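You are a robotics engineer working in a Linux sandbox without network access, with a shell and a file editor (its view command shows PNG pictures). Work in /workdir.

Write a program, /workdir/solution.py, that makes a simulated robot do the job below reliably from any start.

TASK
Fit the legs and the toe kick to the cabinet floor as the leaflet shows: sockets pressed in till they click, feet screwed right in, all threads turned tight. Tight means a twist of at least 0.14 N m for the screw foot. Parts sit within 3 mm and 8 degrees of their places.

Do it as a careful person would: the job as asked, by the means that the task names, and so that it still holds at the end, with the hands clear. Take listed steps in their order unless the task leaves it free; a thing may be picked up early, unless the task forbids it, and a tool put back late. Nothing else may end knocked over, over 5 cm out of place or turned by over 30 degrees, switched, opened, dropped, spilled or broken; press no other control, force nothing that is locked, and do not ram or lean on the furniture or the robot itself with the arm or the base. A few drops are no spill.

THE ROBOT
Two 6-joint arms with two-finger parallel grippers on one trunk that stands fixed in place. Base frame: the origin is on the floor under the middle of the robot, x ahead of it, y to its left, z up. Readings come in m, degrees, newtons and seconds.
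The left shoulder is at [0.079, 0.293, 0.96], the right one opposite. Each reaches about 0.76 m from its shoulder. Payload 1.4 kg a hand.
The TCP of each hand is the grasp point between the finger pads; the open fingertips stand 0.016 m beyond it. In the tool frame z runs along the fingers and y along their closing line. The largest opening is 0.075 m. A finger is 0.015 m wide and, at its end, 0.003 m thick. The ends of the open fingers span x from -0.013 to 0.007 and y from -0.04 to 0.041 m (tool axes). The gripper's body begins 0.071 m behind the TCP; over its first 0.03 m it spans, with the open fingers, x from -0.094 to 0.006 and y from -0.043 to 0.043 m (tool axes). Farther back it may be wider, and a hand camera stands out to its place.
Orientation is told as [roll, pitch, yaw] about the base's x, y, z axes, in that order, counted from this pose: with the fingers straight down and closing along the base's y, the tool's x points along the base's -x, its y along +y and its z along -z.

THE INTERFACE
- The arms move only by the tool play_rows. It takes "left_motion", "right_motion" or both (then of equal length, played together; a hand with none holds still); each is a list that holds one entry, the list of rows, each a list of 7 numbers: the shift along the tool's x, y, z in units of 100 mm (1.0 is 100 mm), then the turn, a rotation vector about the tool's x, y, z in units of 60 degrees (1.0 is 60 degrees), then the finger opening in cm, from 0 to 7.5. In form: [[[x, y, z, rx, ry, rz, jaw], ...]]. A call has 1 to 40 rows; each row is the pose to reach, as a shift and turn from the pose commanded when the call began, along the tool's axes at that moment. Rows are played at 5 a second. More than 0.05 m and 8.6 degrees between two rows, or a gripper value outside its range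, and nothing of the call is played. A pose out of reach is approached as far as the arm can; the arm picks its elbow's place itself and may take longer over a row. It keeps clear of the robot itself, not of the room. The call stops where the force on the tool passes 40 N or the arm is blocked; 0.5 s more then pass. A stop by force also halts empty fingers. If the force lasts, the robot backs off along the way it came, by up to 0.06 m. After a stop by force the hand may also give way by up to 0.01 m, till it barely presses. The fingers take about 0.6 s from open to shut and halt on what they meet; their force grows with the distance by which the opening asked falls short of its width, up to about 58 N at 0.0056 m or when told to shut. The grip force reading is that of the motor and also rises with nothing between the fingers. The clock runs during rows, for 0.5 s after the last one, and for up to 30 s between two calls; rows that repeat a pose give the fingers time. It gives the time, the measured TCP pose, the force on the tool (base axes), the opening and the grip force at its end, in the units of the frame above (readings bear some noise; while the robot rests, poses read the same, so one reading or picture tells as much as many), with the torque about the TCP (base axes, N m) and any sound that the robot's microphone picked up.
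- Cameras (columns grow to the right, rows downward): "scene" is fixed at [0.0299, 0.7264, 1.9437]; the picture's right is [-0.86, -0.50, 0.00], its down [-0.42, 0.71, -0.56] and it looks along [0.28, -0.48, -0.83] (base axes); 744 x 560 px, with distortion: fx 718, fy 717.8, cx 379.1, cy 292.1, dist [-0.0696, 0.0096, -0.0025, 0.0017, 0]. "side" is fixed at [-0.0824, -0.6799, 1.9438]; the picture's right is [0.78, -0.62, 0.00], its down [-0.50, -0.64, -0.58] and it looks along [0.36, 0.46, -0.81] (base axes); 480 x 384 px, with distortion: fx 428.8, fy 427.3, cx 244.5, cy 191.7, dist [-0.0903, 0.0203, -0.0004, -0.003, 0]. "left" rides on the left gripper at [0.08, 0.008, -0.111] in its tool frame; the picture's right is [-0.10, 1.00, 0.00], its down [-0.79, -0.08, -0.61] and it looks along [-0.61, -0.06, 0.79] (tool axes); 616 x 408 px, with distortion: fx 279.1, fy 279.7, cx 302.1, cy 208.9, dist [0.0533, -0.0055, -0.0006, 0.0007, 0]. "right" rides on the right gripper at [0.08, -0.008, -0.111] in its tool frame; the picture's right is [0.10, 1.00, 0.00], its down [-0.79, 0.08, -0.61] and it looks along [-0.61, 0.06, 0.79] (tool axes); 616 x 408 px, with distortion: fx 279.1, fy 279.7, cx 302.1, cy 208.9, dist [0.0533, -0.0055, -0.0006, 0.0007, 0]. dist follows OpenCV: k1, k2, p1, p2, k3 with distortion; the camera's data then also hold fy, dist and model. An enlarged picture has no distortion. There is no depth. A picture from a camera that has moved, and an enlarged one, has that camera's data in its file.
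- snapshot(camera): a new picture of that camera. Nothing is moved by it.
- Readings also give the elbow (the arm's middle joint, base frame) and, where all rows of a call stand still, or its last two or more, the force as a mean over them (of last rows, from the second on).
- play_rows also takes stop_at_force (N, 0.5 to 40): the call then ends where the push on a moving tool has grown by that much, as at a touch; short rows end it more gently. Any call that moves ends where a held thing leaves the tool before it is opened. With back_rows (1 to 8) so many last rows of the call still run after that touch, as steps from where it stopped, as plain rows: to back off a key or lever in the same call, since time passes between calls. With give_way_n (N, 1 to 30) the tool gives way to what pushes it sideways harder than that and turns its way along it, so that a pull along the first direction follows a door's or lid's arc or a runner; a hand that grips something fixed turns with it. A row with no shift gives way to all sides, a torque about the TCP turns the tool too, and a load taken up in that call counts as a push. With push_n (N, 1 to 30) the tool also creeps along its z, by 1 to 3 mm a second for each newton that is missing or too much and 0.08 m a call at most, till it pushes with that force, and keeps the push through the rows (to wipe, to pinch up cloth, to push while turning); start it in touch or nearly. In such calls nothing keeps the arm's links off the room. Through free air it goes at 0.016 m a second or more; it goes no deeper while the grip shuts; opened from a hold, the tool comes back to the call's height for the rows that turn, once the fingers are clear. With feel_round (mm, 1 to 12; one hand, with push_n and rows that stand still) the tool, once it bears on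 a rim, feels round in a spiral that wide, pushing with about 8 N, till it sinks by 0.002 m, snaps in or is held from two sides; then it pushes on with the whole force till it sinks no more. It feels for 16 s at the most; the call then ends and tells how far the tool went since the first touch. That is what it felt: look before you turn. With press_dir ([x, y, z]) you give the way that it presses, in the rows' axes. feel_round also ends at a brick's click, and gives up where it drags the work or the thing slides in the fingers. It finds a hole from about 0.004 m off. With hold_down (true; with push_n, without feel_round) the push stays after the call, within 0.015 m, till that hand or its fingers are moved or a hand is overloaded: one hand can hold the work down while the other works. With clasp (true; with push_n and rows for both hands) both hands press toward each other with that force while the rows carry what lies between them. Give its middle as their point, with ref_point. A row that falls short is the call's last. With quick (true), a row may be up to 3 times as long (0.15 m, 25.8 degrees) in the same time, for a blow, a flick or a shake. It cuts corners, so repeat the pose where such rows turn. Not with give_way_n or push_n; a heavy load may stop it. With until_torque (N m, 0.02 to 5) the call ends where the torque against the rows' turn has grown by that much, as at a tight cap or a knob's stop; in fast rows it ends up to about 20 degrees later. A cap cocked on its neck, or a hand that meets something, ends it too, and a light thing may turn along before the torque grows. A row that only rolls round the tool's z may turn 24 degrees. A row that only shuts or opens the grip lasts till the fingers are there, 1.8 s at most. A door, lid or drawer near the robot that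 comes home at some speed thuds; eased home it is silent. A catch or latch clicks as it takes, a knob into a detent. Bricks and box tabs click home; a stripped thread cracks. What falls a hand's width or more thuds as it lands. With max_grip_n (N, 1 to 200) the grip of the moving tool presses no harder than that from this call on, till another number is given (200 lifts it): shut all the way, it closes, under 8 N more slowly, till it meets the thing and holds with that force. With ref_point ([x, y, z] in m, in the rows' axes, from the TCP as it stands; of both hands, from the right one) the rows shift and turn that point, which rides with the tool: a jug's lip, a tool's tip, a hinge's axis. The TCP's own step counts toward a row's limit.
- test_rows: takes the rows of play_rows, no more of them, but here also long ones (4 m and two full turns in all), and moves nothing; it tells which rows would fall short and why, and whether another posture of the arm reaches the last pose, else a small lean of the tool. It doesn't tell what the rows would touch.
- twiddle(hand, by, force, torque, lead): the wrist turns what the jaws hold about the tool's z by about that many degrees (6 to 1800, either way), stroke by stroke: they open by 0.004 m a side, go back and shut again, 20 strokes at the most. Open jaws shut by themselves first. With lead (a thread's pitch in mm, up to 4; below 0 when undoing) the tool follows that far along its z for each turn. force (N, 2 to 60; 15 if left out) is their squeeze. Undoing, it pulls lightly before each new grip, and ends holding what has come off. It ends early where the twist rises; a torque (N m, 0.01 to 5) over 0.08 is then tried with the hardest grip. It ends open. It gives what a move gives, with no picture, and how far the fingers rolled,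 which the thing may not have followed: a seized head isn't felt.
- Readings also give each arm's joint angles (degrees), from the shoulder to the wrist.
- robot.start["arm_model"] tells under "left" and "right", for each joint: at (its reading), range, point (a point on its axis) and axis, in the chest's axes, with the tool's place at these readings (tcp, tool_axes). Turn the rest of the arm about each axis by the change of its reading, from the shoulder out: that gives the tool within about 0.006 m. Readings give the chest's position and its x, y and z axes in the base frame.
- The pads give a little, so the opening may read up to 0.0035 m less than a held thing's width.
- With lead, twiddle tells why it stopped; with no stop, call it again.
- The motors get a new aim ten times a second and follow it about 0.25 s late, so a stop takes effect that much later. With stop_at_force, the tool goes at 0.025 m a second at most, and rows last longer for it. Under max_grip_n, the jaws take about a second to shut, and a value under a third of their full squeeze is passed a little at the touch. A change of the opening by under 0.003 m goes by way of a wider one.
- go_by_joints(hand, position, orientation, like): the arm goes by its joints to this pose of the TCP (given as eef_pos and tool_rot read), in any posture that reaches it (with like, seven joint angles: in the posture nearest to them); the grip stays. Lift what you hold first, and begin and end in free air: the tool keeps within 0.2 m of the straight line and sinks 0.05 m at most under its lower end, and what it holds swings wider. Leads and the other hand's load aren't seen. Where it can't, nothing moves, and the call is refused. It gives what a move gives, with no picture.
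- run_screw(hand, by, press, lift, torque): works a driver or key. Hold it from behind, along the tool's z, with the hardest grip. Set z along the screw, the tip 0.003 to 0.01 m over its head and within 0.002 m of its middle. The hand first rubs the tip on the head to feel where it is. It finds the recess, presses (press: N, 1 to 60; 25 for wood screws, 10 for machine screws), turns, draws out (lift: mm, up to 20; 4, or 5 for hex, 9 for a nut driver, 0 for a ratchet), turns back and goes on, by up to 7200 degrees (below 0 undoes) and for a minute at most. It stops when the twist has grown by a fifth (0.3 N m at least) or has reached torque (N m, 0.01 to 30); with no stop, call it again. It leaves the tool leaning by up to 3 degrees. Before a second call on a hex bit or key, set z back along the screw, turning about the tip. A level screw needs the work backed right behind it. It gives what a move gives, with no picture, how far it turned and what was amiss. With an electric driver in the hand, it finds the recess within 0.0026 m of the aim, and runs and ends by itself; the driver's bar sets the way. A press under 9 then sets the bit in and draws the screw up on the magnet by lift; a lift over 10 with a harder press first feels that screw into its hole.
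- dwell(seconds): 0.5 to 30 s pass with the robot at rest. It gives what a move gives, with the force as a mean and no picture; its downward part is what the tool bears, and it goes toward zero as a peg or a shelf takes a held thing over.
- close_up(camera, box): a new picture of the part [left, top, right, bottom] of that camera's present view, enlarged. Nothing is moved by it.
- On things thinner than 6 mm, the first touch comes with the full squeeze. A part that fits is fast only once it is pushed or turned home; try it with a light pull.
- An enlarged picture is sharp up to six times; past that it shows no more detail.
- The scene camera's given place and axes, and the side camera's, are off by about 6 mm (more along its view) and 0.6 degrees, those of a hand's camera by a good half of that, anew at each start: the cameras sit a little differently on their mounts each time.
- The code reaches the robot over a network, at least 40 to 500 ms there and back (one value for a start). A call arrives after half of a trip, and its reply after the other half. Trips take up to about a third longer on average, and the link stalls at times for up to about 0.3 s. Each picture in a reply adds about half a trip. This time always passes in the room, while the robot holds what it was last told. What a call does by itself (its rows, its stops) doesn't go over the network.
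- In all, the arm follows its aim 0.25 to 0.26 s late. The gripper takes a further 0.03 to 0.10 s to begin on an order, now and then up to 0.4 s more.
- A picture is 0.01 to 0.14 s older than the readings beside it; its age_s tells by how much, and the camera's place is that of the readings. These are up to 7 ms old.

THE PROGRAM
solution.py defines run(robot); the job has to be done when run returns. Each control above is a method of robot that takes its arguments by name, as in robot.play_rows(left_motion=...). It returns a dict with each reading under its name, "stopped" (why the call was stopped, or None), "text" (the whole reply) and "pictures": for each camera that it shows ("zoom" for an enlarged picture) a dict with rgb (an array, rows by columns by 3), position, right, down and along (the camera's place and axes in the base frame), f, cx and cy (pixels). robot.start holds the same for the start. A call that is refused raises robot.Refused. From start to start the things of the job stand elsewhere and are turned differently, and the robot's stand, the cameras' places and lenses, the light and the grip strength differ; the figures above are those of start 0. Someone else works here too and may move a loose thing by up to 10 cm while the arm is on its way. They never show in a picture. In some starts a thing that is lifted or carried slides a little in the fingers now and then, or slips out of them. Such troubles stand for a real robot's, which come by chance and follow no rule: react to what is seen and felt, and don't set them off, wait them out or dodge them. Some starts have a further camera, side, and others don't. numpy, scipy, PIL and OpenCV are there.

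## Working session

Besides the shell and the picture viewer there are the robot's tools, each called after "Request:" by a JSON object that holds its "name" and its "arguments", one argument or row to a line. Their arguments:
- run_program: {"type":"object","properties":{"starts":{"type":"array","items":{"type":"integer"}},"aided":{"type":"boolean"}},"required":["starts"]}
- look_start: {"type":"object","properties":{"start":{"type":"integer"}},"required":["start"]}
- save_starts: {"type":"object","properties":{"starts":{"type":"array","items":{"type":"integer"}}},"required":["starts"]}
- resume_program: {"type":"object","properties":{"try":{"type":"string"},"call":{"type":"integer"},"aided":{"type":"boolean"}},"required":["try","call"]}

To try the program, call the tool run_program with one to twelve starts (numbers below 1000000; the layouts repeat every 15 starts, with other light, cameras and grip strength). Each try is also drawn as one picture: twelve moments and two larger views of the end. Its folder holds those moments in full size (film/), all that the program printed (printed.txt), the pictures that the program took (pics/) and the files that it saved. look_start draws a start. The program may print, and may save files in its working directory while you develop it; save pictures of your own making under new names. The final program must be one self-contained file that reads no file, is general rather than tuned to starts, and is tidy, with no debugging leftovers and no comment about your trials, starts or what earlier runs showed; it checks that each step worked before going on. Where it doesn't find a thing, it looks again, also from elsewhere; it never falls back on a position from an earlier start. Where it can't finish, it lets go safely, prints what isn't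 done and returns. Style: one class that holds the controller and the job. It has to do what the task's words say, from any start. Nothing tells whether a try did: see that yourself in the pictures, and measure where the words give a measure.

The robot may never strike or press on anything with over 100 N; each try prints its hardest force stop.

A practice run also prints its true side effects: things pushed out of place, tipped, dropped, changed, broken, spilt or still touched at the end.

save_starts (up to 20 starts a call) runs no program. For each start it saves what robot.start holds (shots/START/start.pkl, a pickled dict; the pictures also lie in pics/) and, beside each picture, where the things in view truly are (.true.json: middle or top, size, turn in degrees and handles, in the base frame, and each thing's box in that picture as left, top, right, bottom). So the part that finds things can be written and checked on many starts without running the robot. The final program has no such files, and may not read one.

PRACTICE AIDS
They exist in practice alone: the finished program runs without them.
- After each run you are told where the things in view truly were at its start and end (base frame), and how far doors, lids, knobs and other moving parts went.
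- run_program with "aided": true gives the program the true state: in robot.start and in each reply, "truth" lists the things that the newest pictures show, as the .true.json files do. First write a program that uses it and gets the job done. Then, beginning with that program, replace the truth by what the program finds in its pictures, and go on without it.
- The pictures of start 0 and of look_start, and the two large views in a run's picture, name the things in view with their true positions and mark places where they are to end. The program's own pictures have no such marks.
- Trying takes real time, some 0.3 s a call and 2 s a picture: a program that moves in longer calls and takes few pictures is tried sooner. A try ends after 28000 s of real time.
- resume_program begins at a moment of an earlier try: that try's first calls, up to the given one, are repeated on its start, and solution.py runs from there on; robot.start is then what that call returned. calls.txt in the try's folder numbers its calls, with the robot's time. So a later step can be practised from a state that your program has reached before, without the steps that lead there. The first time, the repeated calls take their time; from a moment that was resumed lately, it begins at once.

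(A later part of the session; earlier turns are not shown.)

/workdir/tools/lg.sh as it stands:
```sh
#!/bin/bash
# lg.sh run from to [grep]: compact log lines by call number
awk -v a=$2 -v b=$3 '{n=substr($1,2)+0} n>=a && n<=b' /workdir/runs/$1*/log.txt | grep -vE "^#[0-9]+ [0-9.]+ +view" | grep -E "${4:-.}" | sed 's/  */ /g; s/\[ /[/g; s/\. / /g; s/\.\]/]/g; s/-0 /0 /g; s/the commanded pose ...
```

Request:
{"name": "run_program", "arguments": {
  "starts": [60,67,73,63,66,70,74,79,83,84,86,87],
  "aided": true
}}

```text
start 60: the program ran to its end; ended at 1212 s after 785 calls; force stops 0; side effects: none; picture: runs/022_start60/film.png
truly, at the start (base frame, m): leg tube middle [0.417, 0.432, 0.785], turned -178.0 degrees; leg tube middle [0.335, 0.312, 0.785], turned 158.0 degrees; leg tube middle [0.5, 0.156, 0.775], turned 9.0 degrees; leg tube middle [0.65, 0.239, 0.785], turned -56.0 degrees; toe kick clip middle [0.569, -0.467, 0.749], turned 17.0 degrees; toe kick clip middle [0.766, -0.366, 0.749], turned -111.0 degrees; toe kick middle [0.638, -0.019, 0.796], turned -87.0 degrees; leg socket middle [0.329, -0.257, 0.758], turned -100.0 degrees; screw foot middle [0.422, -0.265, 0.767], turned -83.0 degrees; leg socket middle [0.335, 0.223, 0.758], turned -62.0 degrees; screw foot middle [0.629, -0.268, 0.761], turned -59.0 degrees; leg socket middle [0.327, -0.362, 0.758], turned -79.0 degrees; screw foot middle [0.433, -0.447, 0.761], turned -29.0 degrees; leg socket middle [0.32, 0.435, 0.758], turned 139.0 degrees; screw foot middle [0.322, -0.464, 0.761], turned 142.0 degrees; holder block middle [0.472, -0.304, 0.752], turned -83.0 degrees
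truly, at the end (base frame, m): leg tube middle [0.376, -0.131, 0.811], turned 91.0 degrees; leg tube middle [0.522, 0.112, 0.811], turned 180.0 degrees; leg tube middle [0.372, 0.109, 0.81], turned 1.0 degrees; leg tube middle [0.526, -0.128, 0.811], turned -90.0 degrees; toe kick clip middle [0.368, -0.131, 0.795], turned -89.0 degrees; toe kick clip middle [0.364, 0.109, 0.795], turned -89.0 degrees; toe kick middle [0.333, -0.012, 0.808], turned -89.0 degrees; leg socket middle [0.376, -0.131, 0.768], turned -89.0 degrees; screw foot middle [0.522, 0.113, 0.857], turned -39.0 degrees; leg socket middle [0.372, 0.109, 0.767], turned 1.0 degrees; screw foot middle [0.372, 0.109, 0.857], turned -26.0 degrees; leg socket middle [0.526, -0.128, 0.768], turned -179.0 degrees; screw foot middle [0.376, -0.131, 0.857], turned 32.0 degrees; leg socket middle [0.522, 0.112, 0.768], turned 91.0 degrees; screw foot middle [0.526, -0.128, 0.857], turned 142.0 degrees; blue lead middle [0.359, 0.58, 0.743]
Setback: the leg isn't where it was seen.
The legs and the toe kick are fitted.
t 1209.7 real 3369 cpu 131

start 67: the program ran to its end; ended at 1306 s after 860 calls; force stops 0; side effects: none; picture: runs/022_start67/film.png
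truly, at the start (base frame, m): leg tube middle [0.685, -0.07, 0.785], turned 36.0 degrees; leg tube middle [0.672, -0.255, 0.785], turned 32.0 degrees; leg tube middle [0.797, -0.215, 0.785], turned 32.0 degrees; leg tube middle [0.502, -0.583, 0.785], turned -59.0 degrees; toe kick clip middle [0.221, -0.837, 0.749], turned 150.0 degrees; toe kick clip middle [0.387, -0.816, 0.749], turned -46.0 degrees; toe kick middle [0.468, -0.487, 0.796], turned -136.0 degrees; leg socket middle [0.061, -0.481, 0.758], turned -138.0 degrees; screw foot middle [0.138, -0.541, 0.767], turned -135.0 degrees; leg socket middle [0.42, -0.11, 0.758], turned -81.0 degrees; screw foot middle [0.209, -0.689, 0.759], turned 85.0 degrees; leg socket middle [-0.007, -0.556, 0.758], turned 106.0 degrees; screw foot middle [0.387, -0.666, 0.761], turned 21.0 degrees; leg socket middle [0.494, -0.034, 0.758], turned -34.0 degrees; screw foot middle [0.281, -0.64, 0.761], turned -22.0 degrees; holder block middle [0.138, -0.605, 0.752], turned -135.0 degrees
truly, at the end (base frame, m): leg tube middle [0.431, -0.187, 0.81], turned 45.0 degrees; leg tube middle [0.538, -0.291, 0.811], turned 45.0 degrees; leg tube middle [0.262, -0.357, 0.81], turned 45.0 degrees; leg tube middle [0.368, -0.462, 0.811], turned -46.0 degrees; toe kick clip middle [0.426, -0.181, 0.795], turned -135.0 degrees; toe kick clip middle [0.256, -0.352, 0.795], turned -135.0 degrees; toe kick middle [0.317, -0.243, 0.808], turned -135.0 degrees; leg socket middle [0.262, -0.357, 0.767], turned 45.0 degrees; screw foot middle [0.262, -0.357, 0.857], turned -75.0 degrees; leg socket middle [0.537, -0.292, 0.768], turned -45.0 degrees; screw foot middle [0.431, -0.187, 0.857], turned 150.0 degrees; leg socket middle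 [0.431, -0.187, 0.767], turned -135.0 degrees; screw foot middle [0.368, -0.462, 0.857], turned 35.0 degrees; leg socket middle [0.368, -0.463, 0.768], turned -135.0 degrees; screw foot middle [0.538, -0.291, 0.858], turned 85.0 degrees; holder block middle [0.138, -0.605, 0.752], turned -135.0 degrees
Setback: the right arm was stopped: stopped in row 7 (right hand): the held thing left the tool; the commanded pose is now the measured one.
The legs and the toe kick are fitted.
t 1304.4 real 3824 cpu 221

start 73: the program ran to its end; ended at 1101 s after 660 calls; force stops 0; side effects: none; picture: runs/022_start73/film.png
truly, at the start (base frame, m): leg tube middle [0.514, 0.388, 0.785], turned -121.0 degrees; leg tube middle [0.554, 0.221, 0.785], turned 66.0 degrees; leg tube middle [0.661, 0.299, 0.785], turned -172.0 degrees; leg tube middle [0.424, 0.152, 0.775], turned -180.0 degrees; toe kick clip middle [0.653, -0.074, 0.749], turned 74.0 degrees; toe kick clip middle [0.649, -0.239, 0.749], turned 84.0 degrees; toe kick middle [0.579, -0.02, 0.796], turned -90.0 degrees; leg socket middle [0.289, -0.277, 0.758], turned 150.0 degrees; screw foot middle [0.388, -0.475, 0.761], turned -20.0 degrees; leg socket middle [0.247, 0.235, 0.758], turned -74.0 degrees; screw foot middle [0.312, -0.473, 0.761], turned 2.0 degrees; leg socket middle [0.287, -0.383, 0.758], turned 16.0 degrees; screw foot middle [0.654, 0.026, 0.761], turned -88.0 degrees; leg socket middle [0.367, 0.441, 0.758], turned 23.0 degrees; screw foot middle [0.653, -0.345, 0.761], turned 26.0 degrees; holder block middle [0.425, -0.33, 0.752], turned -90.0 degrees
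truly, at the end (base frame, m): leg tube middle [0.473, 0.1, 0.811], turned 178.0 degrees; leg tube middle [0.323, -0.14, 0.81], turned 0.0 degrees; leg tube middle [0.324, 0.1, 0.81], turned 180.0 degrees; leg tube middle [0.473, -0.14, 0.81], turned 180.0 degrees; toe kick clip middle [0.315, -0.14, 0.795], turned -90.0 degrees; toe kick clip middle [0.316, 0.1, 0.795], turned -89.0 degrees; toe kick middle [0.282, -0.021, 0.808], turned -90.0 degrees; leg socket middle [0.323, 0.1, 0.767], turned -90.0 degrees; screw foot middle [0.473, 0.1, 0.857], turned 53.0 degrees; leg socket middle [0.323, -0.14, 0.767], turned -90.0 degrees; screw foot middle [0.473, -0.14, 0.857], turned 61.0 degrees; leg socket middle [0.473, -0.14, 0.767], turned 90.0 degrees; screw foot middle [0.324, 0.1, 0.857], turned -88.0 degrees; leg socket middle [0.473, 0.1, 0.768], turned -90.0 degrees; screw foot middle [0.323, -0.14, 0.857], turned 57.0 degrees; blue lead middle [0.309, 0.58, 0.743]
The legs and the toe kick are fitted.
t 1098.1 real 3240 cpu 117

start 63: the program ran to its end; ended at 1068 s after 693 calls; force stops 0; side effects: none; picture: runs/022_start63/film.png
truly, at the start (base frame, m): leg tube middle [0.688, 0.192, 0.757], turned -117.0 degrees; leg tube middle [0.663, 0.142, 0.785], turned 146.0 degrees; leg tube middle [0.516, 0.421, 0.785], turned -70.0 degrees; leg tube middle [0.565, 0.246, 0.757], turned 120.0 degrees; toe kick clip middle [0.583, -0.291, 0.749], turned -165.0 degrees; toe kick clip middle [0.615, -0.394, 0.749], turned 148.0 degrees; toe kick middle [0.579, -0.02, 0.796], turned -90.0 degrees; leg socket middle [0.304, -0.248, 0.758], turned 86.0 degrees; screw foot middle [0.398, -0.264, 0.767], turned -85.0 degrees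; leg socket middle [0.255, 0.25, 0.758], turned 41.0 degrees; screw foot middle [0.246, -0.452, 0.761], turned 72.0 degrees; leg socket middle [0.3, -0.329, 0.758], turned -124.0 degrees; screw foot middle [0.488, -0.256, 0.767], turned -85.0 degrees; leg socket middle [0.389, 0.412, 0.758], turned 126.0 degrees; screw foot middle [0.467, -0.454, 0.761], turned 0.0 degrees; holder block middle [0.433, 0.262, 0.752], turned -87.0 degrees
truly, at the end (base frame, m): leg tube middle [0.323, 0.1, 0.811], turned 180.0 degrees; leg tube middle [0.473, -0.14, 0.81], turned 89.0 degrees; leg tube middle [0.473, 0.1, 0.81], turned 180.0 degrees; leg tube middle [0.323, -0.14, 0.811], turned 0.0 degrees; toe kick clip middle [0.315, 0.099, 0.795], turned -90.0 degrees; toe kick clip middle [0.315, -0.14, 0.795], turned -90.0 degrees; toe kick middle [0.282, -0.02, 0.808], turned -90.0 degrees; leg socket middle [0.473, -0.14, 0.767], turned 180.0 degrees; screw foot middle [0.323, -0.14, 0.857], turned -54.0 degrees; leg socket middle [0.473, 0.1, 0.767], turned 0.0 degrees; screw foot middle [0.473, -0.14, 0.857], turned 162.0 degrees; leg socket middle [0.323, -0.14, 0.768], turned -90.0 degrees; screw foot middle [0.323, 0.1, 0.857], turned -40.0 degrees; leg socket middle [0.323, 0.1, 0.768], turned 90.0 degrees; screw foot middle [0.473, 0.1, 0.857], turned 76.0 degrees; blue lead middle [0.309, 0.58, 0.743]
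Setback: the socket isn't where it was seen.
The legs and the toe kick are fitted.
t 1066.0 real 3130 cpu 123

start 66: the program ran to its end; ended at 1445 s after 813 calls; force stops 0; side effects: none; picture: runs/022_start66/film.png
truly, at the start (base frame, m): leg tube middle [0.339, 0.527, 0.785], turned 160.0 degrees; leg tube middle [0.664, 0.224, 0.785], turned -120.0 degrees; leg tube middle [0.547, 0.482, 0.757], turned 156.0 degrees; leg tube middle [0.467, 0.283, 0.791], turned -99.0 degrees; toe kick clip middle [0.559, -0.203, 0.749], turned 76.0 degrees; toe kick clip middle [0.684, -0.349, 0.749], turned 109.0 degrees; toe kick middle [0.579, 0.03, 0.796], turned -90.0 degrees; leg socket middle [0.263, -0.319, 0.758], turned -127.0 degrees; screw foot middle [0.658, -0.189, 0.761], turned 137.0 degrees; leg socket middle [0.269, 0.282, 0.758], turned -178.0 degrees; screw foot middle [0.573, -0.305, 0.761], turned 22.0 degrees; leg socket middle [0.26, -0.404, 0.758], turned -168.0 degrees; screw foot middle [0.657, 0.007, 0.761], turned -50.0 degrees; leg socket middle [0.268, 0.432, 0.758], turned -80.0 degrees; screw foot middle [0.485, -0.423, 0.761], turned 87.0 degrees; holder block middle [0.43, 0.334, 0.752], turned -99.0 degrees
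truly, at the end (base frame, m): leg tube middle [0.473, 0.15, 0.81], turned 88.0 degrees; leg tube middle [0.323, -0.09, 0.81], turned 180.0 degrees; leg tube middle [0.323, 0.15, 0.811], turned -1.0 degrees; leg tube middle [0.473, -0.09, 0.81], turned -91.0 degrees; toe kick clip middle [0.315, -0.09, 0.795], turned -90.0 degrees; toe kick clip middle [0.316, 0.144, 0.795], turned -46.0 degrees; toe kick middle [0.282, 0.03, 0.808], turned -90.0 degrees; leg socket middle [0.473, -0.09, 0.767], turned 0.0 degrees; screw foot middle [0.323, 0.15, 0.857], turned -179.0 degrees; leg socket middle [0.473, 0.15, 0.767], turned 0.0 degrees; screw foot middle [0.473, 0.15, 0.857], turned 81.0 degrees; leg socket middle [0.323, -0.09, 0.767], turned 180.0 degrees; screw foot middle [0.323, -0.09, 0.857], turned -83.0 degrees; leg socket middle [0.323, 0.15, 0.768], turned 180.0 degrees; screw foot middle [0.473, -0.09, 0.857], turned 101.0 degrees; blue lead middle [0.309, 0.63, 0.743]
Setback: the socket isn't where it was seen.
The legs and the toe kick are fitted.
t 1441.2 real 3711 cpu 127

start 70: the program ran to its end; ended at 1211 s after 652 calls; force stops 0; side effects: none; picture: runs/022_start70/film.png
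truly, at the start (base frame, m): leg tube middle [0.351, 0.421, 0.785], turned 176.0 degrees; leg tube middle [0.467, 0.415, 0.785], turned 122.0 degrees; leg tube middle [0.492, 0.197, 0.785], turned 89.0 degrees; leg tube middle [0.552, 0.202, 0.785], turned 56.0 degrees; toe kick clip middle [0.515, -0.288, 0.749], turned -140.0 degrees; toe kick clip middle [0.612, -0.203, 0.749], turned -40.0 degrees; toe kick middle [0.534, -0.036, 0.796], turned -94.0 degrees; leg socket middle [0.235, -0.253, 0.758], turned -120.0 degrees; screw foot middle [0.198, -0.467, 0.761], turned 79.0 degrees; leg socket middle [0.233, 0.237, 0.758], turned 149.0 degrees; screw foot middle [0.386, -0.463, 0.761], turned -74.0 degrees; leg socket middle [0.228, -0.382, 0.758], turned 31.0 degrees; screw foot middle [0.542, -0.443, 0.761], turned 176.0 degrees; leg socket middle [0.227, 0.388, 0.758], turned 96.0 degrees; screw foot middle [0.667, -0.319, 0.761], turned -72.0 degrees; holder block middle [0.375, 0.29, 0.752], turned -90.0 degrees
truly, at the end (base frame, m): leg tube middle [0.423, -0.14, 0.81], turned 89.0 degrees; leg tube middle [0.273, 0.1, 0.811], turned 90.0 degrees; leg tube middle [0.423, 0.1, 0.811], turned 89.0 degrees; leg tube middle [0.273, -0.14, 0.81], turned -1.0 degrees; toe kick clip middle [0.265, -0.14, 0.795], turned -90.0 degrees; toe kick clip middle [0.265, 0.1, 0.795], turned -90.0 degrees; toe kick middle [0.231, -0.02, 0.808], turned -90.0 degrees; leg socket middle [0.422, -0.14, 0.767], turned 0.0 degrees; screw foot middle [0.273, -0.14, 0.857], turned 169.0 degrees; leg socket middle [0.423, 0.1, 0.768], turned 90.0 degrees; screw foot middle [0.423, -0.14, 0.857], turned -15.0 degrees; leg socket middle [0.272, -0.14, 0.767], turned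 0.0 degrees; screw foot middle [0.423, 0.1, 0.857], turned -124.0 degrees; leg socket middle [0.273, 0.1, 0.768], turned 90.0 degrees; screw foot middle [0.272, 0.1, 0.857], turned -27.0 degrees; holder block middle [0.375, -0.33, 0.752], turned -90.0 degrees
Setback: the socket isn't where it was seen.
The legs and the toe kick are fitted.
t 1207.2 real 3327 cpu 105

start 74: the program ran to its end; ended at 1550 s after 375 calls; force stops 0; side effects: none; picture: runs/022_start74/film.png
truly, at the start (base frame, m): leg tube middle [0.426, 0.436, 0.785], turned -102.0 degrees; leg tube middle [0.716, 0.262, 0.785], turned -163.0 degrees; leg tube middle [0.319, 0.451, 0.785], turned 83.0 degrees; leg tube middle [0.508, 0.446, 0.785], turned 126.0 degrees; toe kick clip middle [0.679, -0.335, 0.749], turned -107.0 degrees; toe kick clip middle [0.637, -0.446, 0.749], turned -146.0 degrees; toe kick middle [0.645, 0.053, 0.796], turned -97.0 degrees; leg socket middle [0.322, -0.347, 0.758], turned -104.0 degrees; screw foot middle [0.732, -0.444, 0.761], turned -164.0 degrees; leg socket middle [0.301, 0.22, 0.758], turned -178.0 degrees; screw foot middle [0.371, -0.463, 0.761], turned -61.0 degrees; leg socket middle [0.286, -0.439, 0.758], turned 80.0 degrees; screw foot middle [0.685, -0.214, 0.761], turned -45.0 degrees; leg socket middle [0.332, 0.303, 0.758], turned -35.0 degrees; screw foot middle [0.461, -0.468, 0.761], turned -167.0 degrees; holder block middle [0.475, 0.29, 0.752], turned -90.0 degrees
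truly, at the end (base frame, m): leg tube middle [0.426, 0.436, 0.785], turned -102.0 degrees; leg tube middle [0.716, 0.262, 0.785], turned -163.0 degrees; leg tube middle [0.319, 0.451, 0.785], turned 83.0 degrees; leg tube middle [0.508, 0.446, 0.785], turned 126.0 degrees; toe kick clip middle [0.679, -0.335, 0.749], turned -107.0 degrees; toe kick clip middle [0.637, -0.446, 0.749], turned -146.0 degrees; toe kick middle [0.645, 0.053, 0.796], turned -97.0 degrees; leg socket middle [0.322, -0.347, 0.758], turned -104.0 degrees; screw foot middle [0.732, -0.444, 0.761], turned -164.0 degrees; leg socket middle [0.301, 0.22, 0.758], turned -178.0 degrees; screw foot middle [0.371, -0.463, 0.761], turned -61.0 degrees; leg socket middle [0.286, -0.439, 0.758], turned 80.0 degrees; screw foot middle [0.685, -0.214, 0.761], turned -45.0 degrees; leg socket middle [0.373, -0.14, 0.768], turned -90.0 degrees; screw foot middle [0.461, -0.468, 0.761], turned -167.0 degrees; blue lead middle [0.359, 0.58, 0.743]
Setback: the leaflet wasn't found.
Setback: the leaflet wasn't found.
Setback: the fingers didn't close on the socket.
Setback: the tube isn't where it was seen.
Setback: the fingers didn't close on the socket.
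Setback: the fingers didn't close on the socket.
Not done: 3 x socket, 4 x tube, 2 x clip, 4 x foot, 4 x screwing a foot tight, the toe kick.
t 1549.7 real 3825 cpu 1285

start 79: the program ran to its end; ended at 1335 s after 741 calls; force stops 0; side effects: none; picture: runs/022_start79/film.png
truly, at the start (base frame, m): leg tube middle [0.441, 0.36, 0.785], turned 9.0 degrees; leg tube middle [0.716, 0.162, 0.785], turned 109.0 degrees; leg tube middle [0.447, 0.419, 0.785], turned -121.0 degrees; leg tube middle [0.528, 0.142, 0.785], turned 176.0 degrees; toe kick clip middle [0.747, -0.292, 0.749], turned -91.0 degrees; toe kick clip middle [0.529, -0.516, 0.749], turned 88.0 degrees; toe kick middle [0.679, -0.07, 0.796], turned -90.0 degrees; leg socket middle [0.362, -0.318, 0.758], turned 90.0 degrees; screw foot middle [0.413, -0.398, 0.76], turned -91.0 degrees; leg socket middle [0.357, 0.168, 0.758], turned -116.0 degrees; screw foot middle [0.686, -0.377, 0.761], turned -28.0 degrees; leg socket middle [0.404, -0.513, 0.758], turned 151.0 degrees; screw foot middle [0.622, -0.526, 0.761], turned -90.0 degrees; leg socket middle [0.356, 0.267, 0.758], turned -176.0 degrees; screw foot middle [0.352, -0.401, 0.761], turned -168.0 degrees; holder block middle [0.525, 0.24, 0.752], turned -90.0 degrees
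truly, at the end (base frame, m): leg tube middle [0.423, -0.19, 0.811], turned -90.0 degrees; leg tube middle [0.573, -0.19, 0.811], turned 89.0 degrees; leg tube middle [0.423, 0.05, 0.811], turned 180.0 degrees; leg tube middle [0.573, 0.05, 0.81], turned -179.0 degrees; toe kick clip middle [0.415, 0.05, 0.795], turned -90.0 degrees; toe kick clip middle [0.415, -0.19, 0.795], turned -90.0 degrees; toe kick middle [0.382, -0.07, 0.808], turned -90.0 degrees; leg socket middle [0.423, -0.19, 0.768], turned 90.0 degrees; screw foot middle [0.423, -0.19, 0.857], turned -9.0 degrees; leg socket middle [0.573, 0.05, 0.767], turned -90.0 degrees; screw foot middle [0.423, 0.05, 0.857], turned 17.0 degrees; leg socket middle [0.573, -0.19, 0.768], turned 180.0 degrees; screw foot middle [0.573, 0.05, 0.857], turned -42.0 degrees; leg socket middle [0.423, 0.05, 0.768], turned 180.0 degrees; screw foot middle [0.573, -0.19, 0.857], turned -138.0 degrees; blue lead middle [0.409, 0.53, 0.743]
Setback: the hand didn't get down to the clip.
The legs and the toe kick are fitted.
t 1331.2 real 3727 cpu 171

start 83: the program ran to its end; ended at 1261 s after 739 calls; force stops 0; side effects: none; picture: runs/022_start83/film.png
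truly, at the start (base frame, m): leg tube middle [0.485, 0.517, 0.785], turned -68.0 degrees; leg tube middle [0.304, 0.512, 0.785], turned 38.0 degrees; leg tube middle [0.666, 0.34, 0.785], turned 170.0 degrees; leg tube middle [0.421, 0.533, 0.785], turned 103.0 degrees; toe kick clip middle [0.709, -0.015, 0.749], turned 179.0 degrees; toe kick clip middle [0.702, -0.199, 0.749], turned -177.0 degrees; toe kick middle [0.631, 0.078, 0.796], turned -94.0 degrees; leg socket middle [0.313, -0.192, 0.758], turned 38.0 degrees; screw foot middle [0.572, -0.353, 0.761], turned 37.0 degrees; leg socket middle [0.32, 0.331, 0.758], turned -113.0 degrees; screw foot middle [0.435, -0.25, 0.767], turned -95.0 degrees; leg socket middle [0.314, -0.299, 0.758], turned -171.0 degrees; screw foot middle [0.588, -0.228, 0.759], turned -125.0 degrees; leg socket middle [0.312, 0.427, 0.758], turned -82.0 degrees; screw foot middle [0.434, -0.357, 0.761], turned 178.0 degrees; holder block middle [0.483, -0.209, 0.752], turned -95.0 degrees
truly, at the end (base frame, m): leg tube middle [0.373, 0.2, 0.811], turned -90.0 degrees; leg tube middle [0.523, 0.2, 0.811], turned 0.0 degrees; leg tube middle [0.373, -0.04, 0.811], turned 90.0 degrees; leg tube middle [0.523, -0.04, 0.81], turned 0.0 degrees; toe kick clip middle [0.365, 0.2, 0.795], turned -90.0 degrees; toe kick clip middle [0.365, -0.04, 0.795], turned -90.0 degrees; toe kick middle [0.332, 0.08, 0.808], turned -90.0 degrees; leg socket middle [0.523, -0.04, 0.767], turned 0.0 degrees; screw foot middle [0.523, 0.2, 0.857], turned -82.0 degrees; leg socket middle [0.373, 0.2, 0.768], turned -90.0 degrees; screw foot middle [0.373, -0.04, 0.857], turned -49.0 degrees; leg socket middle [0.373, -0.04, 0.768], turned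 180.0 degrees; screw foot middle [0.373, 0.2, 0.857], turned -76.0 degrees; leg socket middle [0.523, 0.2, 0.768], turned -90.0 degrees; screw foot middle [0.523, -0.04, 0.857], turned -137.0 degrees; blue lead middle [0.359, 0.68, 0.743]
The legs and the toe kick are fitted.
t 1258.4 real 3468 cpu 143

start 84: the program ran to its end; ended at 1437 s after 858 calls; force stops 0; side effects: none; picture: runs/022_start84/film.png
truly, at the start (base frame, m): leg tube middle [0.277, 0.327, 0.785], turned -105.0 degrees; leg tube middle [0.444, 0.191, 0.791], turned -89.0 degrees; leg tube middle [0.325, 0.264, 0.785], turned 69.0 degrees; leg tube middle [0.567, 0.357, 0.785], turned -14.0 degrees; toe kick clip middle [0.722, -0.235, 0.749], turned -171.0 degrees; toe kick clip middle [0.382, -0.511, 0.749], turned -54.0 degrees; toe kick middle [0.645, -0.109, 0.796], turned -88.0 degrees; leg socket middle [0.285, -0.293, 0.758], turned 91.0 degrees; screw foot middle [0.368, -0.314, 0.761], turned -155.0 degrees; leg socket middle [0.346, 0.171, 0.758], turned -106.0 degrees; screw foot middle [0.632, -0.376, 0.761], turned -3.0 degrees; leg socket middle [0.315, -0.419, 0.758], turned -100.0 degrees; screw foot middle [0.491, -0.515, 0.761], turned 180.0 degrees; leg socket middle [0.409, 0.39, 0.758], turned -23.0 degrees; screw foot middle [0.764, -0.487, 0.761], turned 107.0 degrees; holder block middle [0.489, 0.236, 0.752], turned -89.0 degrees
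truly, at the end (base frame, m): leg tube middle [0.373, -0.19, 0.811], turned 180.0 degrees; leg tube middle [0.524, 0.05, 0.81], turned -92.0 degrees; leg tube middle [0.523, -0.191, 0.811], turned -2.0 degrees; leg tube middle [0.374, 0.05, 0.81], turned -90.0 degrees; toe kick clip middle [0.366, 0.05, 0.795], turned -90.0 degrees; toe kick clip middle [0.377, -0.197, 0.795], turned 30.0 degrees; toe kick middle [0.333, -0.07, 0.808], turned -90.0 degrees; leg socket middle [0.523, -0.19, 0.768], turned 90.0 degrees; screw foot middle [0.524, 0.05, 0.857], turned -127.0 degrees; leg socket middle [0.524, 0.05, 0.767], turned -90.0 degrees; screw foot middle [0.374, 0.05, 0.857], turned 56.0 degrees; leg socket middle [0.373, -0.19, 0.768], turned -90.0 degrees; screw foot middle [0.523, -0.191, 0.857], turned -138.0 degrees; leg socket middle [0.374, 0.05, 0.767], turned 0.0 degrees; screw foot middle [0.373, -0.19, 0.857], turned 137.0 degrees; blue lead middle [0.359, 0.53, 0.743]
Setback: the clip isn't where it was seen.
The legs and the toe kick are fitted.
t 1434.1 real 3717 cpu 142

start 86: the program ran to its end; ended at 979 s after 624 calls; force stops 0; side effects: none; picture: runs/022_start86/film.png
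truly, at the start (base frame, m): leg tube middle [0.291, 0.298, 0.785], turned -147.0 degrees; leg tube middle [0.653, 0.213, 0.785], turned -20.0 degrees; leg tube middle [0.446, 0.439, 0.785], turned 160.0 degrees; leg tube middle [0.582, 0.247, 0.785], turned -141.0 degrees; toe kick clip middle [0.661, -0.108, 0.749], turned -68.0 degrees; toe kick clip middle [0.61, -0.455, 0.749], turned 152.0 degrees; toe kick middle [0.578, -0.017, 0.796], turned -88.0 degrees; leg socket middle [0.272, -0.253, 0.758], turned -69.0 degrees; screw foot middle [0.325, -0.478, 0.761], turned 52.0 degrees; leg socket middle [0.275, 0.223, 0.758], turned -68.0 degrees; screw foot middle [0.71, -0.37, 0.761], turned 105.0 degrees; leg socket middle [0.267, -0.344, 0.758], turned 100.0 degrees; screw foot middle [0.214, -0.462, 0.761], turned -102.0 degrees; leg socket middle [0.291, 0.379, 0.758], turned 53.0 degrees; screw foot middle [0.579, -0.32, 0.761], turned -175.0 degrees; holder block middle [0.425, -0.33, 0.752], turned -90.0 degrees
truly, at the end (base frame, m): leg tube middle [0.323, -0.14, 0.81], turned 179.0 degrees; leg tube middle [0.323, 0.1, 0.811], turned -90.0 degrees; leg tube middle [0.473, -0.14, 0.81], turned 89.0 degrees; leg tube middle [0.473, 0.1, 0.811], turned 180.0 degrees; toe kick clip middle [0.315, 0.1, 0.795], turned -90.0 degrees; toe kick clip middle [0.315, -0.14, 0.795], turned -90.0 degrees; toe kick middle [0.282, -0.02, 0.808], turned -90.0 degrees; leg socket middle [0.473, -0.14, 0.767], turned 0.0 degrees; screw foot middle [0.473, -0.14, 0.857], turned 111.0 degrees; leg socket middle [0.323, 0.1, 0.768], turned 0.0 degrees; screw foot middle [0.322, 0.1, 0.857], turned 164.0 degrees; leg socket middle [0.323, -0.14, 0.768], turned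 90.0 degrees; screw foot middle [0.323, -0.14, 0.857], turned -43.0 degrees; leg socket middle [0.473, 0.1, 0.768], turned -90.0 degrees; screw foot middle [0.473, 0.1, 0.857], turned -131.0 degrees; blue lead middle [0.308, 0.58, 0.743]
The legs and the toe kick are fitted.
t 977.7 real 2952 cpu 103

start 87: the program ran to its end; ended at 1163 s after 771 calls; force stops 0; side effects: none; picture: runs/022_start87/film.png
truly, at the start (base frame, m): leg tube middle [0.393, 0.347, 0.785], turned 83.0 degrees; leg tube middle [0.579, 0.334, 0.785], turned 157.0 degrees; leg tube middle [0.686, 0.128, 0.785], turned 17.0 degrees; leg tube middle [0.737, 0.21, 0.785], turned 7.0 degrees; toe kick clip middle [0.653, -0.451, 0.749], turned -6.0 degrees; toe kick clip middle [0.637, -0.547, 0.749], turned -59.0 degrees; toe kick middle [0.702, -0.192, 0.796], turned -107.0 degrees; leg socket middle [0.385, -0.349, 0.758], turned -101.0 degrees; screw foot middle [0.741, -0.514, 0.761], turned 45.0 degrees; leg socket middle [0.391, 0.168, 0.758], turned -41.0 degrees; screw foot middle [0.473, -0.36, 0.767], turned 17.0 degrees; leg socket middle [0.363, -0.462, 0.758], turned -95.0 degrees; screw foot middle [0.564, -0.355, 0.767], turned -86.0 degrees; leg socket middle [0.381, 0.259, 0.758], turned 51.0 degrees; screw foot middle [0.42, -0.557, 0.761], turned 113.0 degrees; holder block middle [0.525, 0.19, 0.752], turned -90.0 degrees
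truly, at the end (base frame, m): leg tube middle [0.422, 0.0, 0.811], turned 0.0 degrees; leg tube middle [0.572, 0.0, 0.811], turned 90.0 degrees; leg tube middle [0.423, -0.24, 0.81], turned 0.0 degrees; leg tube middle [0.572, -0.24, 0.81], turned -91.0 degrees; toe kick clip middle [0.414, 0.0, 0.795], turned -90.0 degrees; toe kick clip middle [0.414, -0.24, 0.795], turned -90.0 degrees; toe kick middle [0.38, -0.119, 0.808], turned -90.0 degrees; leg socket middle [0.573, -0.24, 0.767], turned -90.0 degrees; screw foot middle [0.422, 0.0, 0.857], turned 118.0 degrees; leg socket middle [0.573, 0.0, 0.768], turned -90.0 degrees; screw foot middle [0.423, -0.24, 0.857], turned 32.0 degrees; leg socket middle [0.423, -0.24, 0.767], turned -90.0 degrees; screw foot middle [0.572, 0.0, 0.857], turned -41.0 degrees; leg socket middle [0.423, 0.0, 0.768], turned 90.0 degrees; screw foot middle [0.572, -0.24, 0.857], turned 142.0 degrees; blue lead middle [0.409, 0.48, 0.743]
Setback: the socket isn't where it was seen.
The legs and the toe kick are fitted.
t 1161.3 real 3344 cpu 102
```

```bash
cd /workdir; for r in 66 84; do echo == $r; W=170 tools/lg.sh 022_start$r 0 2000 'CLIP|GRASP.*(clip|kick)|STEP (the|. x clip)|slide_kick|TROUBLE' | grep -v "r slide_kick\|l slide_kick" | sed -E 's/^#([0-9]+) [0-9.]+/\1/' | tail -32; done
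```

```text
== 66
412 STEP 1 x clip real 1861 cpu 92
415 fit79 refit<look_closely CLIP v[103] moved [1.8 0.3 -0.1 0 0.1 2.9] at [-72.6 1 18.8 -0.1 0.1 -131.8] score 0.63 n 119
416 GRASP left clip [-73 1 28] pitch 0 joints [-53 34 107 38 2 100]
421 fit80 regard_load<fetch CLIP v[104] moved [0.9 1.1 -0.3 0 -0.2 0.3] at [-72.6 2.2 58.8 0 0.8 -131.5] score 0.57 n 115
421 fit81 regard_load<fetch CLIP v[104] moved [0.8 1 -0.4 -0.4 0 1 ] at [-72.6 2.1 58.7 -0.6 0.4 -130.8] score 0.57 n 115
423 fit82 regard_load<take_aim CLIP v[105] moved [-0.2 0.2 0.3 0.2 0.7 0 ] at [-75.2 118.7 141.9 0 0.4 -0.2] score 0.63 n 115
423 fit83 regard_load<take_aim CLIP v[105] moved [-0.2 0.2 0.4 0.1 0.5 0.4] at [-75.3 118.7 142 -0.1 0.2 0.2] score 0.62 n 115
431 fit85 regard_load<leave_on_leg CLIP v[106] moved [0 0 -0.1 0 -0.4 0 ] at [-75.8 121.3 46.3 0.2 -0.1 0.1] score 0.52 n 81
431 fit86 regard_load<leave_on_leg CLIP v[106] moved [-0.7 0.4 3.4 0.1 -2.5 0.8] at [-76.6 121.7 49.9 0.3 -2.2 1 ] score 0.52 n 81
434 fit87 regard_load<leave_on_leg CLIP v[107] moved [-0.1 0 0.1 -0.2 0 -0.1] at [-76.7 121.9 50.1 0 -2.2 0.6] score 0.55 n 82
434 fit88 regard_load<leave_on_leg CLIP v[107] moved [1 -0.3 -3.7 0.3 1.3 0 ] at [-75.6 121.6 46.3 0.6 -0.9 0.6] score 0.50 n 78
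438 fit89 leave_on_leg<deliver CLIP v[108] moved [0.7 -0.6 -0.3 0.1 0.2 3.2] at [-75.9 121.3 45.7 0.1 0.2 3.8] score 0.58 n 86
438 STEP 1 x clip real 1997 cpu 95
440 fit90 refit<look_closely CLIP v[109] moved [-0.3 -0.2 1.4 0 -0.1 -3.2] at [-76.2 121.1 47.1 0.1 0.1 0.6] score 0.57 n 79
441 fit91 refit<look_closely CLIP v[110] moved [-0.3 -0.5 0.9 0.1 0 4.7] at [-76.2 120.8 46.6 0.1 0.3 8.5] score 0.53 n 79
442 GRASP left clip [-76 121 56] pitch 5 joints [-28 21 121 32 -1 -23]
449 fit92 regard_load<fetch CLIP v[111] moved [0.2 -0.2 -0.4 0.1 0 -0.8] at [-76.6 120.9 137.3 0.2 0.3 -0.3] score 0.63 n 113
449 fit93 regard_load<fetch CLIP v[111] moved [0.3 -0.2 -0.5 0.1 0 -1.2] at [-76.5 120.8 137.2 0.3 0.3 -0.7] score 0.63 n 113
451 fit94 regard_load<take_aim CLIP v[112] moved [-0.2 0 0.1 0 0.4 -0.6] at [-74.5 119.4 140.1 0.1 0.4 -0.6] score 0.65 n 113
451 fit95 regard_load<take_aim CLIP v[112] moved [-0.1 0 0 0.1 0.2 -1.8] at [-74.3 119.4 139.9 0.2 0.3 -1.8] score 0.64 n 112
459 fit97 regard_load<leave_on_leg CLIP v[113] moved [0 0 0.3 0 -0.8 0.1] at [-76.5 121.5 47.3 -0.2 -0.9 0.5] score 0.53 n 79
459 fit98 regard_load<leave_on_leg CLIP v[113] moved [-0.6 0.3 3.4 0.1 -3.6 -1 ] at [-77.1 121.7 50.4 -0.2 -3.6 -0.7] score 0.55 n 82
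463 fit99 leave_on_leg<deliver CLIP v[114] moved [0.9 -0.5 2.4 0.1 -0.1 -2.3] at [-76.2 121.3 48.4 0.1 -0.1 -2.9] score 0.55 n 85
682 GRASP left toe kick [186 0 56] pitch 25 joints [-28 59 50 46 12 68]
774 STEP the toe kick real 3595 cpu 121
781 fit169 see_tabs<hang_kick CLIP v[156, 157] moved [1 -1.1 0 0 0 1.2] at [-75.2 120.2 46 0 0 -1.7] score 0.66 n 151
783 fit170 see_tabs<hang_kick CLIP v[158, 159] moved [0.8 1.7 -0.1 0 0 0.3] at [-75.5 -119.7 45.9 0 0 0.2] score 0.73 n 150
787 GRASP right toe kick [-130 0 68] pitch 5 joints [61 33 92 50 -3 -26]
795 r move<slide_kick 4 load [-125.3 0.2 65.2] off [-2.9 0 -1.7 -0.3 0.6 0 ] F [-1.4 -1.6 -4.5] T [0 0.05 -0.04] gap 15.8 50.2
796 r move<slide_kick 4 load [-117.7 0.3 61.6] off [-1.6 -0.4 0.6 0 0.4 0 ] F [-1.1 -0.5 -4 ] T [-0.03 0.03 -0.01] gap 15.8 49.9
799 RESULT slide_kick None
809 STEP the toe kick real 3703 cpu 126
== 84
356 STEP 1 x clip real 1473 cpu 93
356 GRASP nip right clip [238 -199 8] pitch 40 joints [3 69 52 21 0 -2] way [-67 -22 0]
358 fit74 refit<look_closely CLIP v[102] moved [0 -1.2 3.7 -0.2 0 0.8] at [238.3 -200.2 3.1 -0.2 -0.3 -69.6] score 0.87 n 100
384 STEP 1 x clip real 1600 cpu 107
386 fit77 refit<look_closely CLIP v[113] moved [1.4 -2.3 1.8 -0.1 0.1 0.5] at [174.2 -225 2.7 -0.2 -0.1 -97.8] score 0.87 n 112
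387 GRASP right clip [174 -225 12] pitch 30 joints [-2 65 55 38 -18 -37]
393 fit78 regard_load<fetch CLIP v[114] moved [-0.1 1.1 0.1 0 0.1 0.2] at [170.8 -223.9 37.1 -1.1 0.7 -97.6] score 0.89 n 68
395 fit79 regard_load<take_aim CLIP v[115] moved [-0.3 0.3 -0.3 0.1 0.1 -0.1] at [-74.3 120.8 142.7 0.3 -0.5 -0.1] score 0.90 n 68
402 fit81 regard_load<leave_on_leg CLIP v[116] moved [0.4 -0.5 0.3 -0.2 -0.2 0 ] at [-75.2 118.4 46.8 -0.1 -0.2 0.4] score 0.90 n 42
406 fit82 leave_on_leg<deliver CLIP v[117] moved [-0.1 0.2 2.2 -0.4 0.2 -0.4] at [-75.3 118.6 48.2 -0.4 0.2 -0.1] score 0.88 n 70
747 STEP the toe kick real 3399 cpu 127
754 fit146 see_tabs<hang_kick CLIP v[161, 162] moved [0.8 1.9 -0.1 0 0 1.3] at [-74.5 120.5 45.9 0 0 1.2] score 0.80 n 146
756 fit147 see_tabs<hang_kick CLIP v[163, 164] moved [0.5 0.2 0 0 0 -3.8] at [-75.4 -119.5 46 0 0 -4.6] score 0.64 n 148
760 GRASP left toe kick [-132 0 68] pitch 6 joints [-59 44 72 56 1 29]
769 l move<slide_kick 4 load [-120.7 1.5 66.3] off [-0.2 -0.4 -0.7 0.1 -0.4 -0.4] F [0.5 0 -3.1] T [0.01 -0.02 0.05] gap 15.8 54.2
770 l move<slide_kick 4 load [-116 1.4 61.7] off [-1 -0.2 0.7 -0.1 -0.1 0 ] F [2.8 -5 -1.5] T [0.03 0.05 0.04] gap 15.8 55.3
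773 RESULT slide_kick None
783 STEP the toe kick real 3491 cpu 131
789 fit160 see_tabs<hang_kick CLIP v[178, 179] moved [0.7 0.1 0 0 0 -0.3] at [-73.8 120.6 45.9 0 0 0.9] score 0.82 n 69
791 fit161 see_tabs<hang_kick CLIP v[180, 181] moved [0.2 -0.1 0 0 0 0.3] at [-75.2 -119.6 46 0 0 -4.3] score 0.77 n 65
795 GRASP left toe kick [-108 1 68] pitch 3 joints [-58 53 57 67 -1 30]
804 l move<slide_kick 4 load [-118.1 1.4 66.6] off [1.6 -0.4 -0.5 0.1 -0.6 -0.1] F [-0.5 2.2 -3.9] T [0.01 -0.01 0.01] gap 15.8 55.2
805 l move<slide_kick 4 load [-114.7 0.5 62.2] off [-0.1 -1 1.2 -0.1 0 -0.1] F [-0.7 1.3 -4 ] T [0.02 -0.03 -0.01] gap 15.8 55.6
808 RESULT slide_kick None
821 STEP the toe kick real 3608 cpu 136
827 fit176 see_tabs<hang_kick CLIP v[197, 198] moved [0.1 -0.2 0 0 0 -0.2] at [-73.7 120.4 45.8 0 0 0.7] score 0.81 n 68
829 fit177 see_tabs<hang_kick CLIP v[199, 200] moved [0 0 0 0 0 0.2] at [-75.2 -119.6 46 0 0 -4.1] score 0.77 n 65
833 GRASP left toe kick [-109 -1 68] pitch 0 joints [-57 55 52 70 1 31]
841 l move<slide_kick 4 load [-120.2 0.2 71.4] off [0 -0.6 4.4 -0.5 -0.2 -0.3] F [-0.9 1 -3.9] T [0.02 -0.03 0.03] gap 15.8 55.2
842 l move<slide_kick 4 load [-115.6 0.5 60.7] off [-1 -0.8 -0.3 -0.2 0 0.1] F [0.2 -1.2 -2.8] T [0.02 0 -0.02] gap 15.8 54.9
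845 RESULT slide_kick None
854 STEP the toe kick real 3711 cpu 141
```

```bash
cd /workdir && export OMP_NUM_THREADS=1; timeout 200 python3 tools/state.py 022_start66:99,169 022_start84:147,161 && cp /tmp/a.png /tmp/a1.png; W=190 tools/lg.sh 022_start66 787 812 | sed -E 's/^#([0-9]+) [0-9.]+/\1/'
```

```text
787 fit173 take_kick<hang_kick KICK v[162] moved [-0.2 0 0 0 0 -0.1] at [-130 0.3 17.9 0.1 0.2 -0.2] score 0.89 n 93
787 GRASP right toe kick [-130 0 68] pitch 5 joints [61 33 92 50 -3 -26]
788 r move<close_on 2 tcp [-136.2 -2.4 138.6] off [1.6 0.9 1.4 0.2 -0.3 0 ] F [0 -0.7 1.1] T [-0.03 -0.01 -0.08] gap 55.0 0.0
789 r move<close_on 5 tcp [-136.9 -3.5 105.8] off [0.8 -0.2 0.2 -0.2 0.1 0 ] F [0 1.5 0.8] T [-0.05 0 -0.02] gap 55.0 0.0
790 r set_gap<close_on 1 tcp [-137.1 -3.4 104.7] off [0.6 -0.1 -0.9 -0.1 0.2 0.1] F [0.1 1.2 0.5] T [-0.05 0.01 0.03] gap 15.8 49.9
791 r move<take_kick 7 load [-129.8 0 56.5] off [0.7 0.2 -7.2 -0.5 0.3 0.2] F [1.2 0.1 -4.8] T [0.02 -0.04 0.02] gap 15.8 50.2
793 fit174 best_of<see_kick KICK v[163, 164] moved [-0.4 0.1 -0.2 -0.1 0.4 0 ] at [-130.2 0 56.3 -0.4 0.9 -0.1] score 0.79 n 411
793 fit175 best_of<see_kick KICK v[163, 164] moved [-0.4 0 -0.2 -0.1 0.4 0 ] at [-130.2 0 56.3 -0.4 0.9 -0.1] score 0.78 n 411
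794 r move<feel_onto_tabs 2 load [-129 1 65.4] off [-0.4 0.9 -7.4 -0.4 0.7 0 ] F [-0.6 -0.7 -4.1] T [0.01 -0.02 0 ] gap 15.8 50.0
795 r move<slide_kick 4 load [-125.3 0.2 65.2] off [-2.9 0 -1.7 -0.3 0.6 0 ] F [-1.4 -1.6 -4.5] T [0 0.05 -0.04] gap 15.8 50.2
796 r move<slide_kick 4 load [-117.7 0.3 61.6] off [-1.6 -0.4 0.6 0 0.4 0 ] F [-1.1 -0.5 -4 ] T [-0.03 0.03 -0.01] gap 15.8 49.9
797 r slide_kick<feel_onto_tabs 4 load [-110.7 2.2 58 ] off [-9.7 -1.1 -1.8 -0.3 2.1 0.1] F [-2.7 -2.2 -2.4] T [0.04 0.13 -0.06] gap 15.8 49.9
798 r slide_kick<feel_onto_tabs 8 load [-110.2 1.4 38.5] off [-7.7 0.2 0.7 -0.1 1.8 -0.2] F [-1.5 -0.3 -3 ] T [-0.04 0.14 -0.06] gap 15.8 49.8
799 r slide_kick<feel_onto_tabs 8 load [-109.7 1.5 18.1] off [-7.2 0.1 6.3 0.1 1.7 -0.3] F [-0.4 0.5 1.9] T [-0.16 0.15 -0.06] gap 15.8 49.7
799 RESULT slide_kick None
800 r centre_kick<hang_kick 1 load [-110.5 1.4 18.5] off [-0.9 0.8 0.8 0.2 0 0.1] F [0.5 2.3 -1.3] T [-0.14 0.05 -0.01] gap 15.8 49.9
802 fit176 best_of<see_kick KICK v[165, 166] moved [-0.3 -0.4 0.3 0 0.2 -0.2] at [-110.8 1 18.7 0.2 -0.1 -0.6] score 0.72 n 338
802 fit177 best_of<see_kick KICK v[165, 166] moved [-0.3 -0.4 0.3 0 0.2 -0.2] at [-110.8 1 18.7 0.2 -0.1 -0.6] score 0.72 n 339
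803 r move<centre_kick 2 load [-111.5 -0.5 17.9] off [-1.4 0.6 0.1 0 0.1 0.2] F [-3.4 -5.1 -3.7] T [0.03 -0.02 -0.01] gap 15.8 50.0
804 r release<leave_kick 1 load [-112.3 -0.3 17.9] off [-0.9 0.5 -0.1 0.1 0.1 0.1] F [3.1 4.8 1 ] T [-0.29 0.14 -0.01] gap 15.8 49.9
805 r set_gap<release 1 tcp [-119.6 -4 104.3] off [-0.3 0.2 -0.3 0 -0.1 0.1] F [0.3 1.1 1.1] T [-0.07 0.06 0 ] gap 35.8 0.0
806 r move<release 5 tcp [-119.3 -4 152 ] off [0.1 0.2 -7.7 -0.3 0.1 0.2] F [0.3 -0.4 -1.1] T [0.02 0.01 0.02] gap 35.8 0.1
807 r travel<park 23 tcp [-234.8 -510.2 250.7] off [0.1 2.7 -0.6 0.4 0.2 0.3] F [-1.1 -0.8 -1.1] T [0.02 -0.05 0.07] gap 35.8 0.0
809 fit178 best_of<see_kick KICK v[167, 168] moved [0.1 0.5 -0.1 0 0.2 0.1] at [-111.4 0.1 17.9 0 0.2 -0.4] score 0.75 n 523
809 fit179 best_of<see_kick KICK v[167, 168] moved [0.1 0.5 -0.1 0 0.2 0.1] at [-111.4 0.1 17.9 0 0.2 -0.4] score 0.75 n 521
809 STEP the toe kick real 3703 cpu 126
811 fit180 follow_floor<hang_kick FLOOR v[169, 170] moved [-0.6 0.3 0 0 0 0 ] at [-0.6 0.3 0 0 0 0 ] score 0.82 n 376
```

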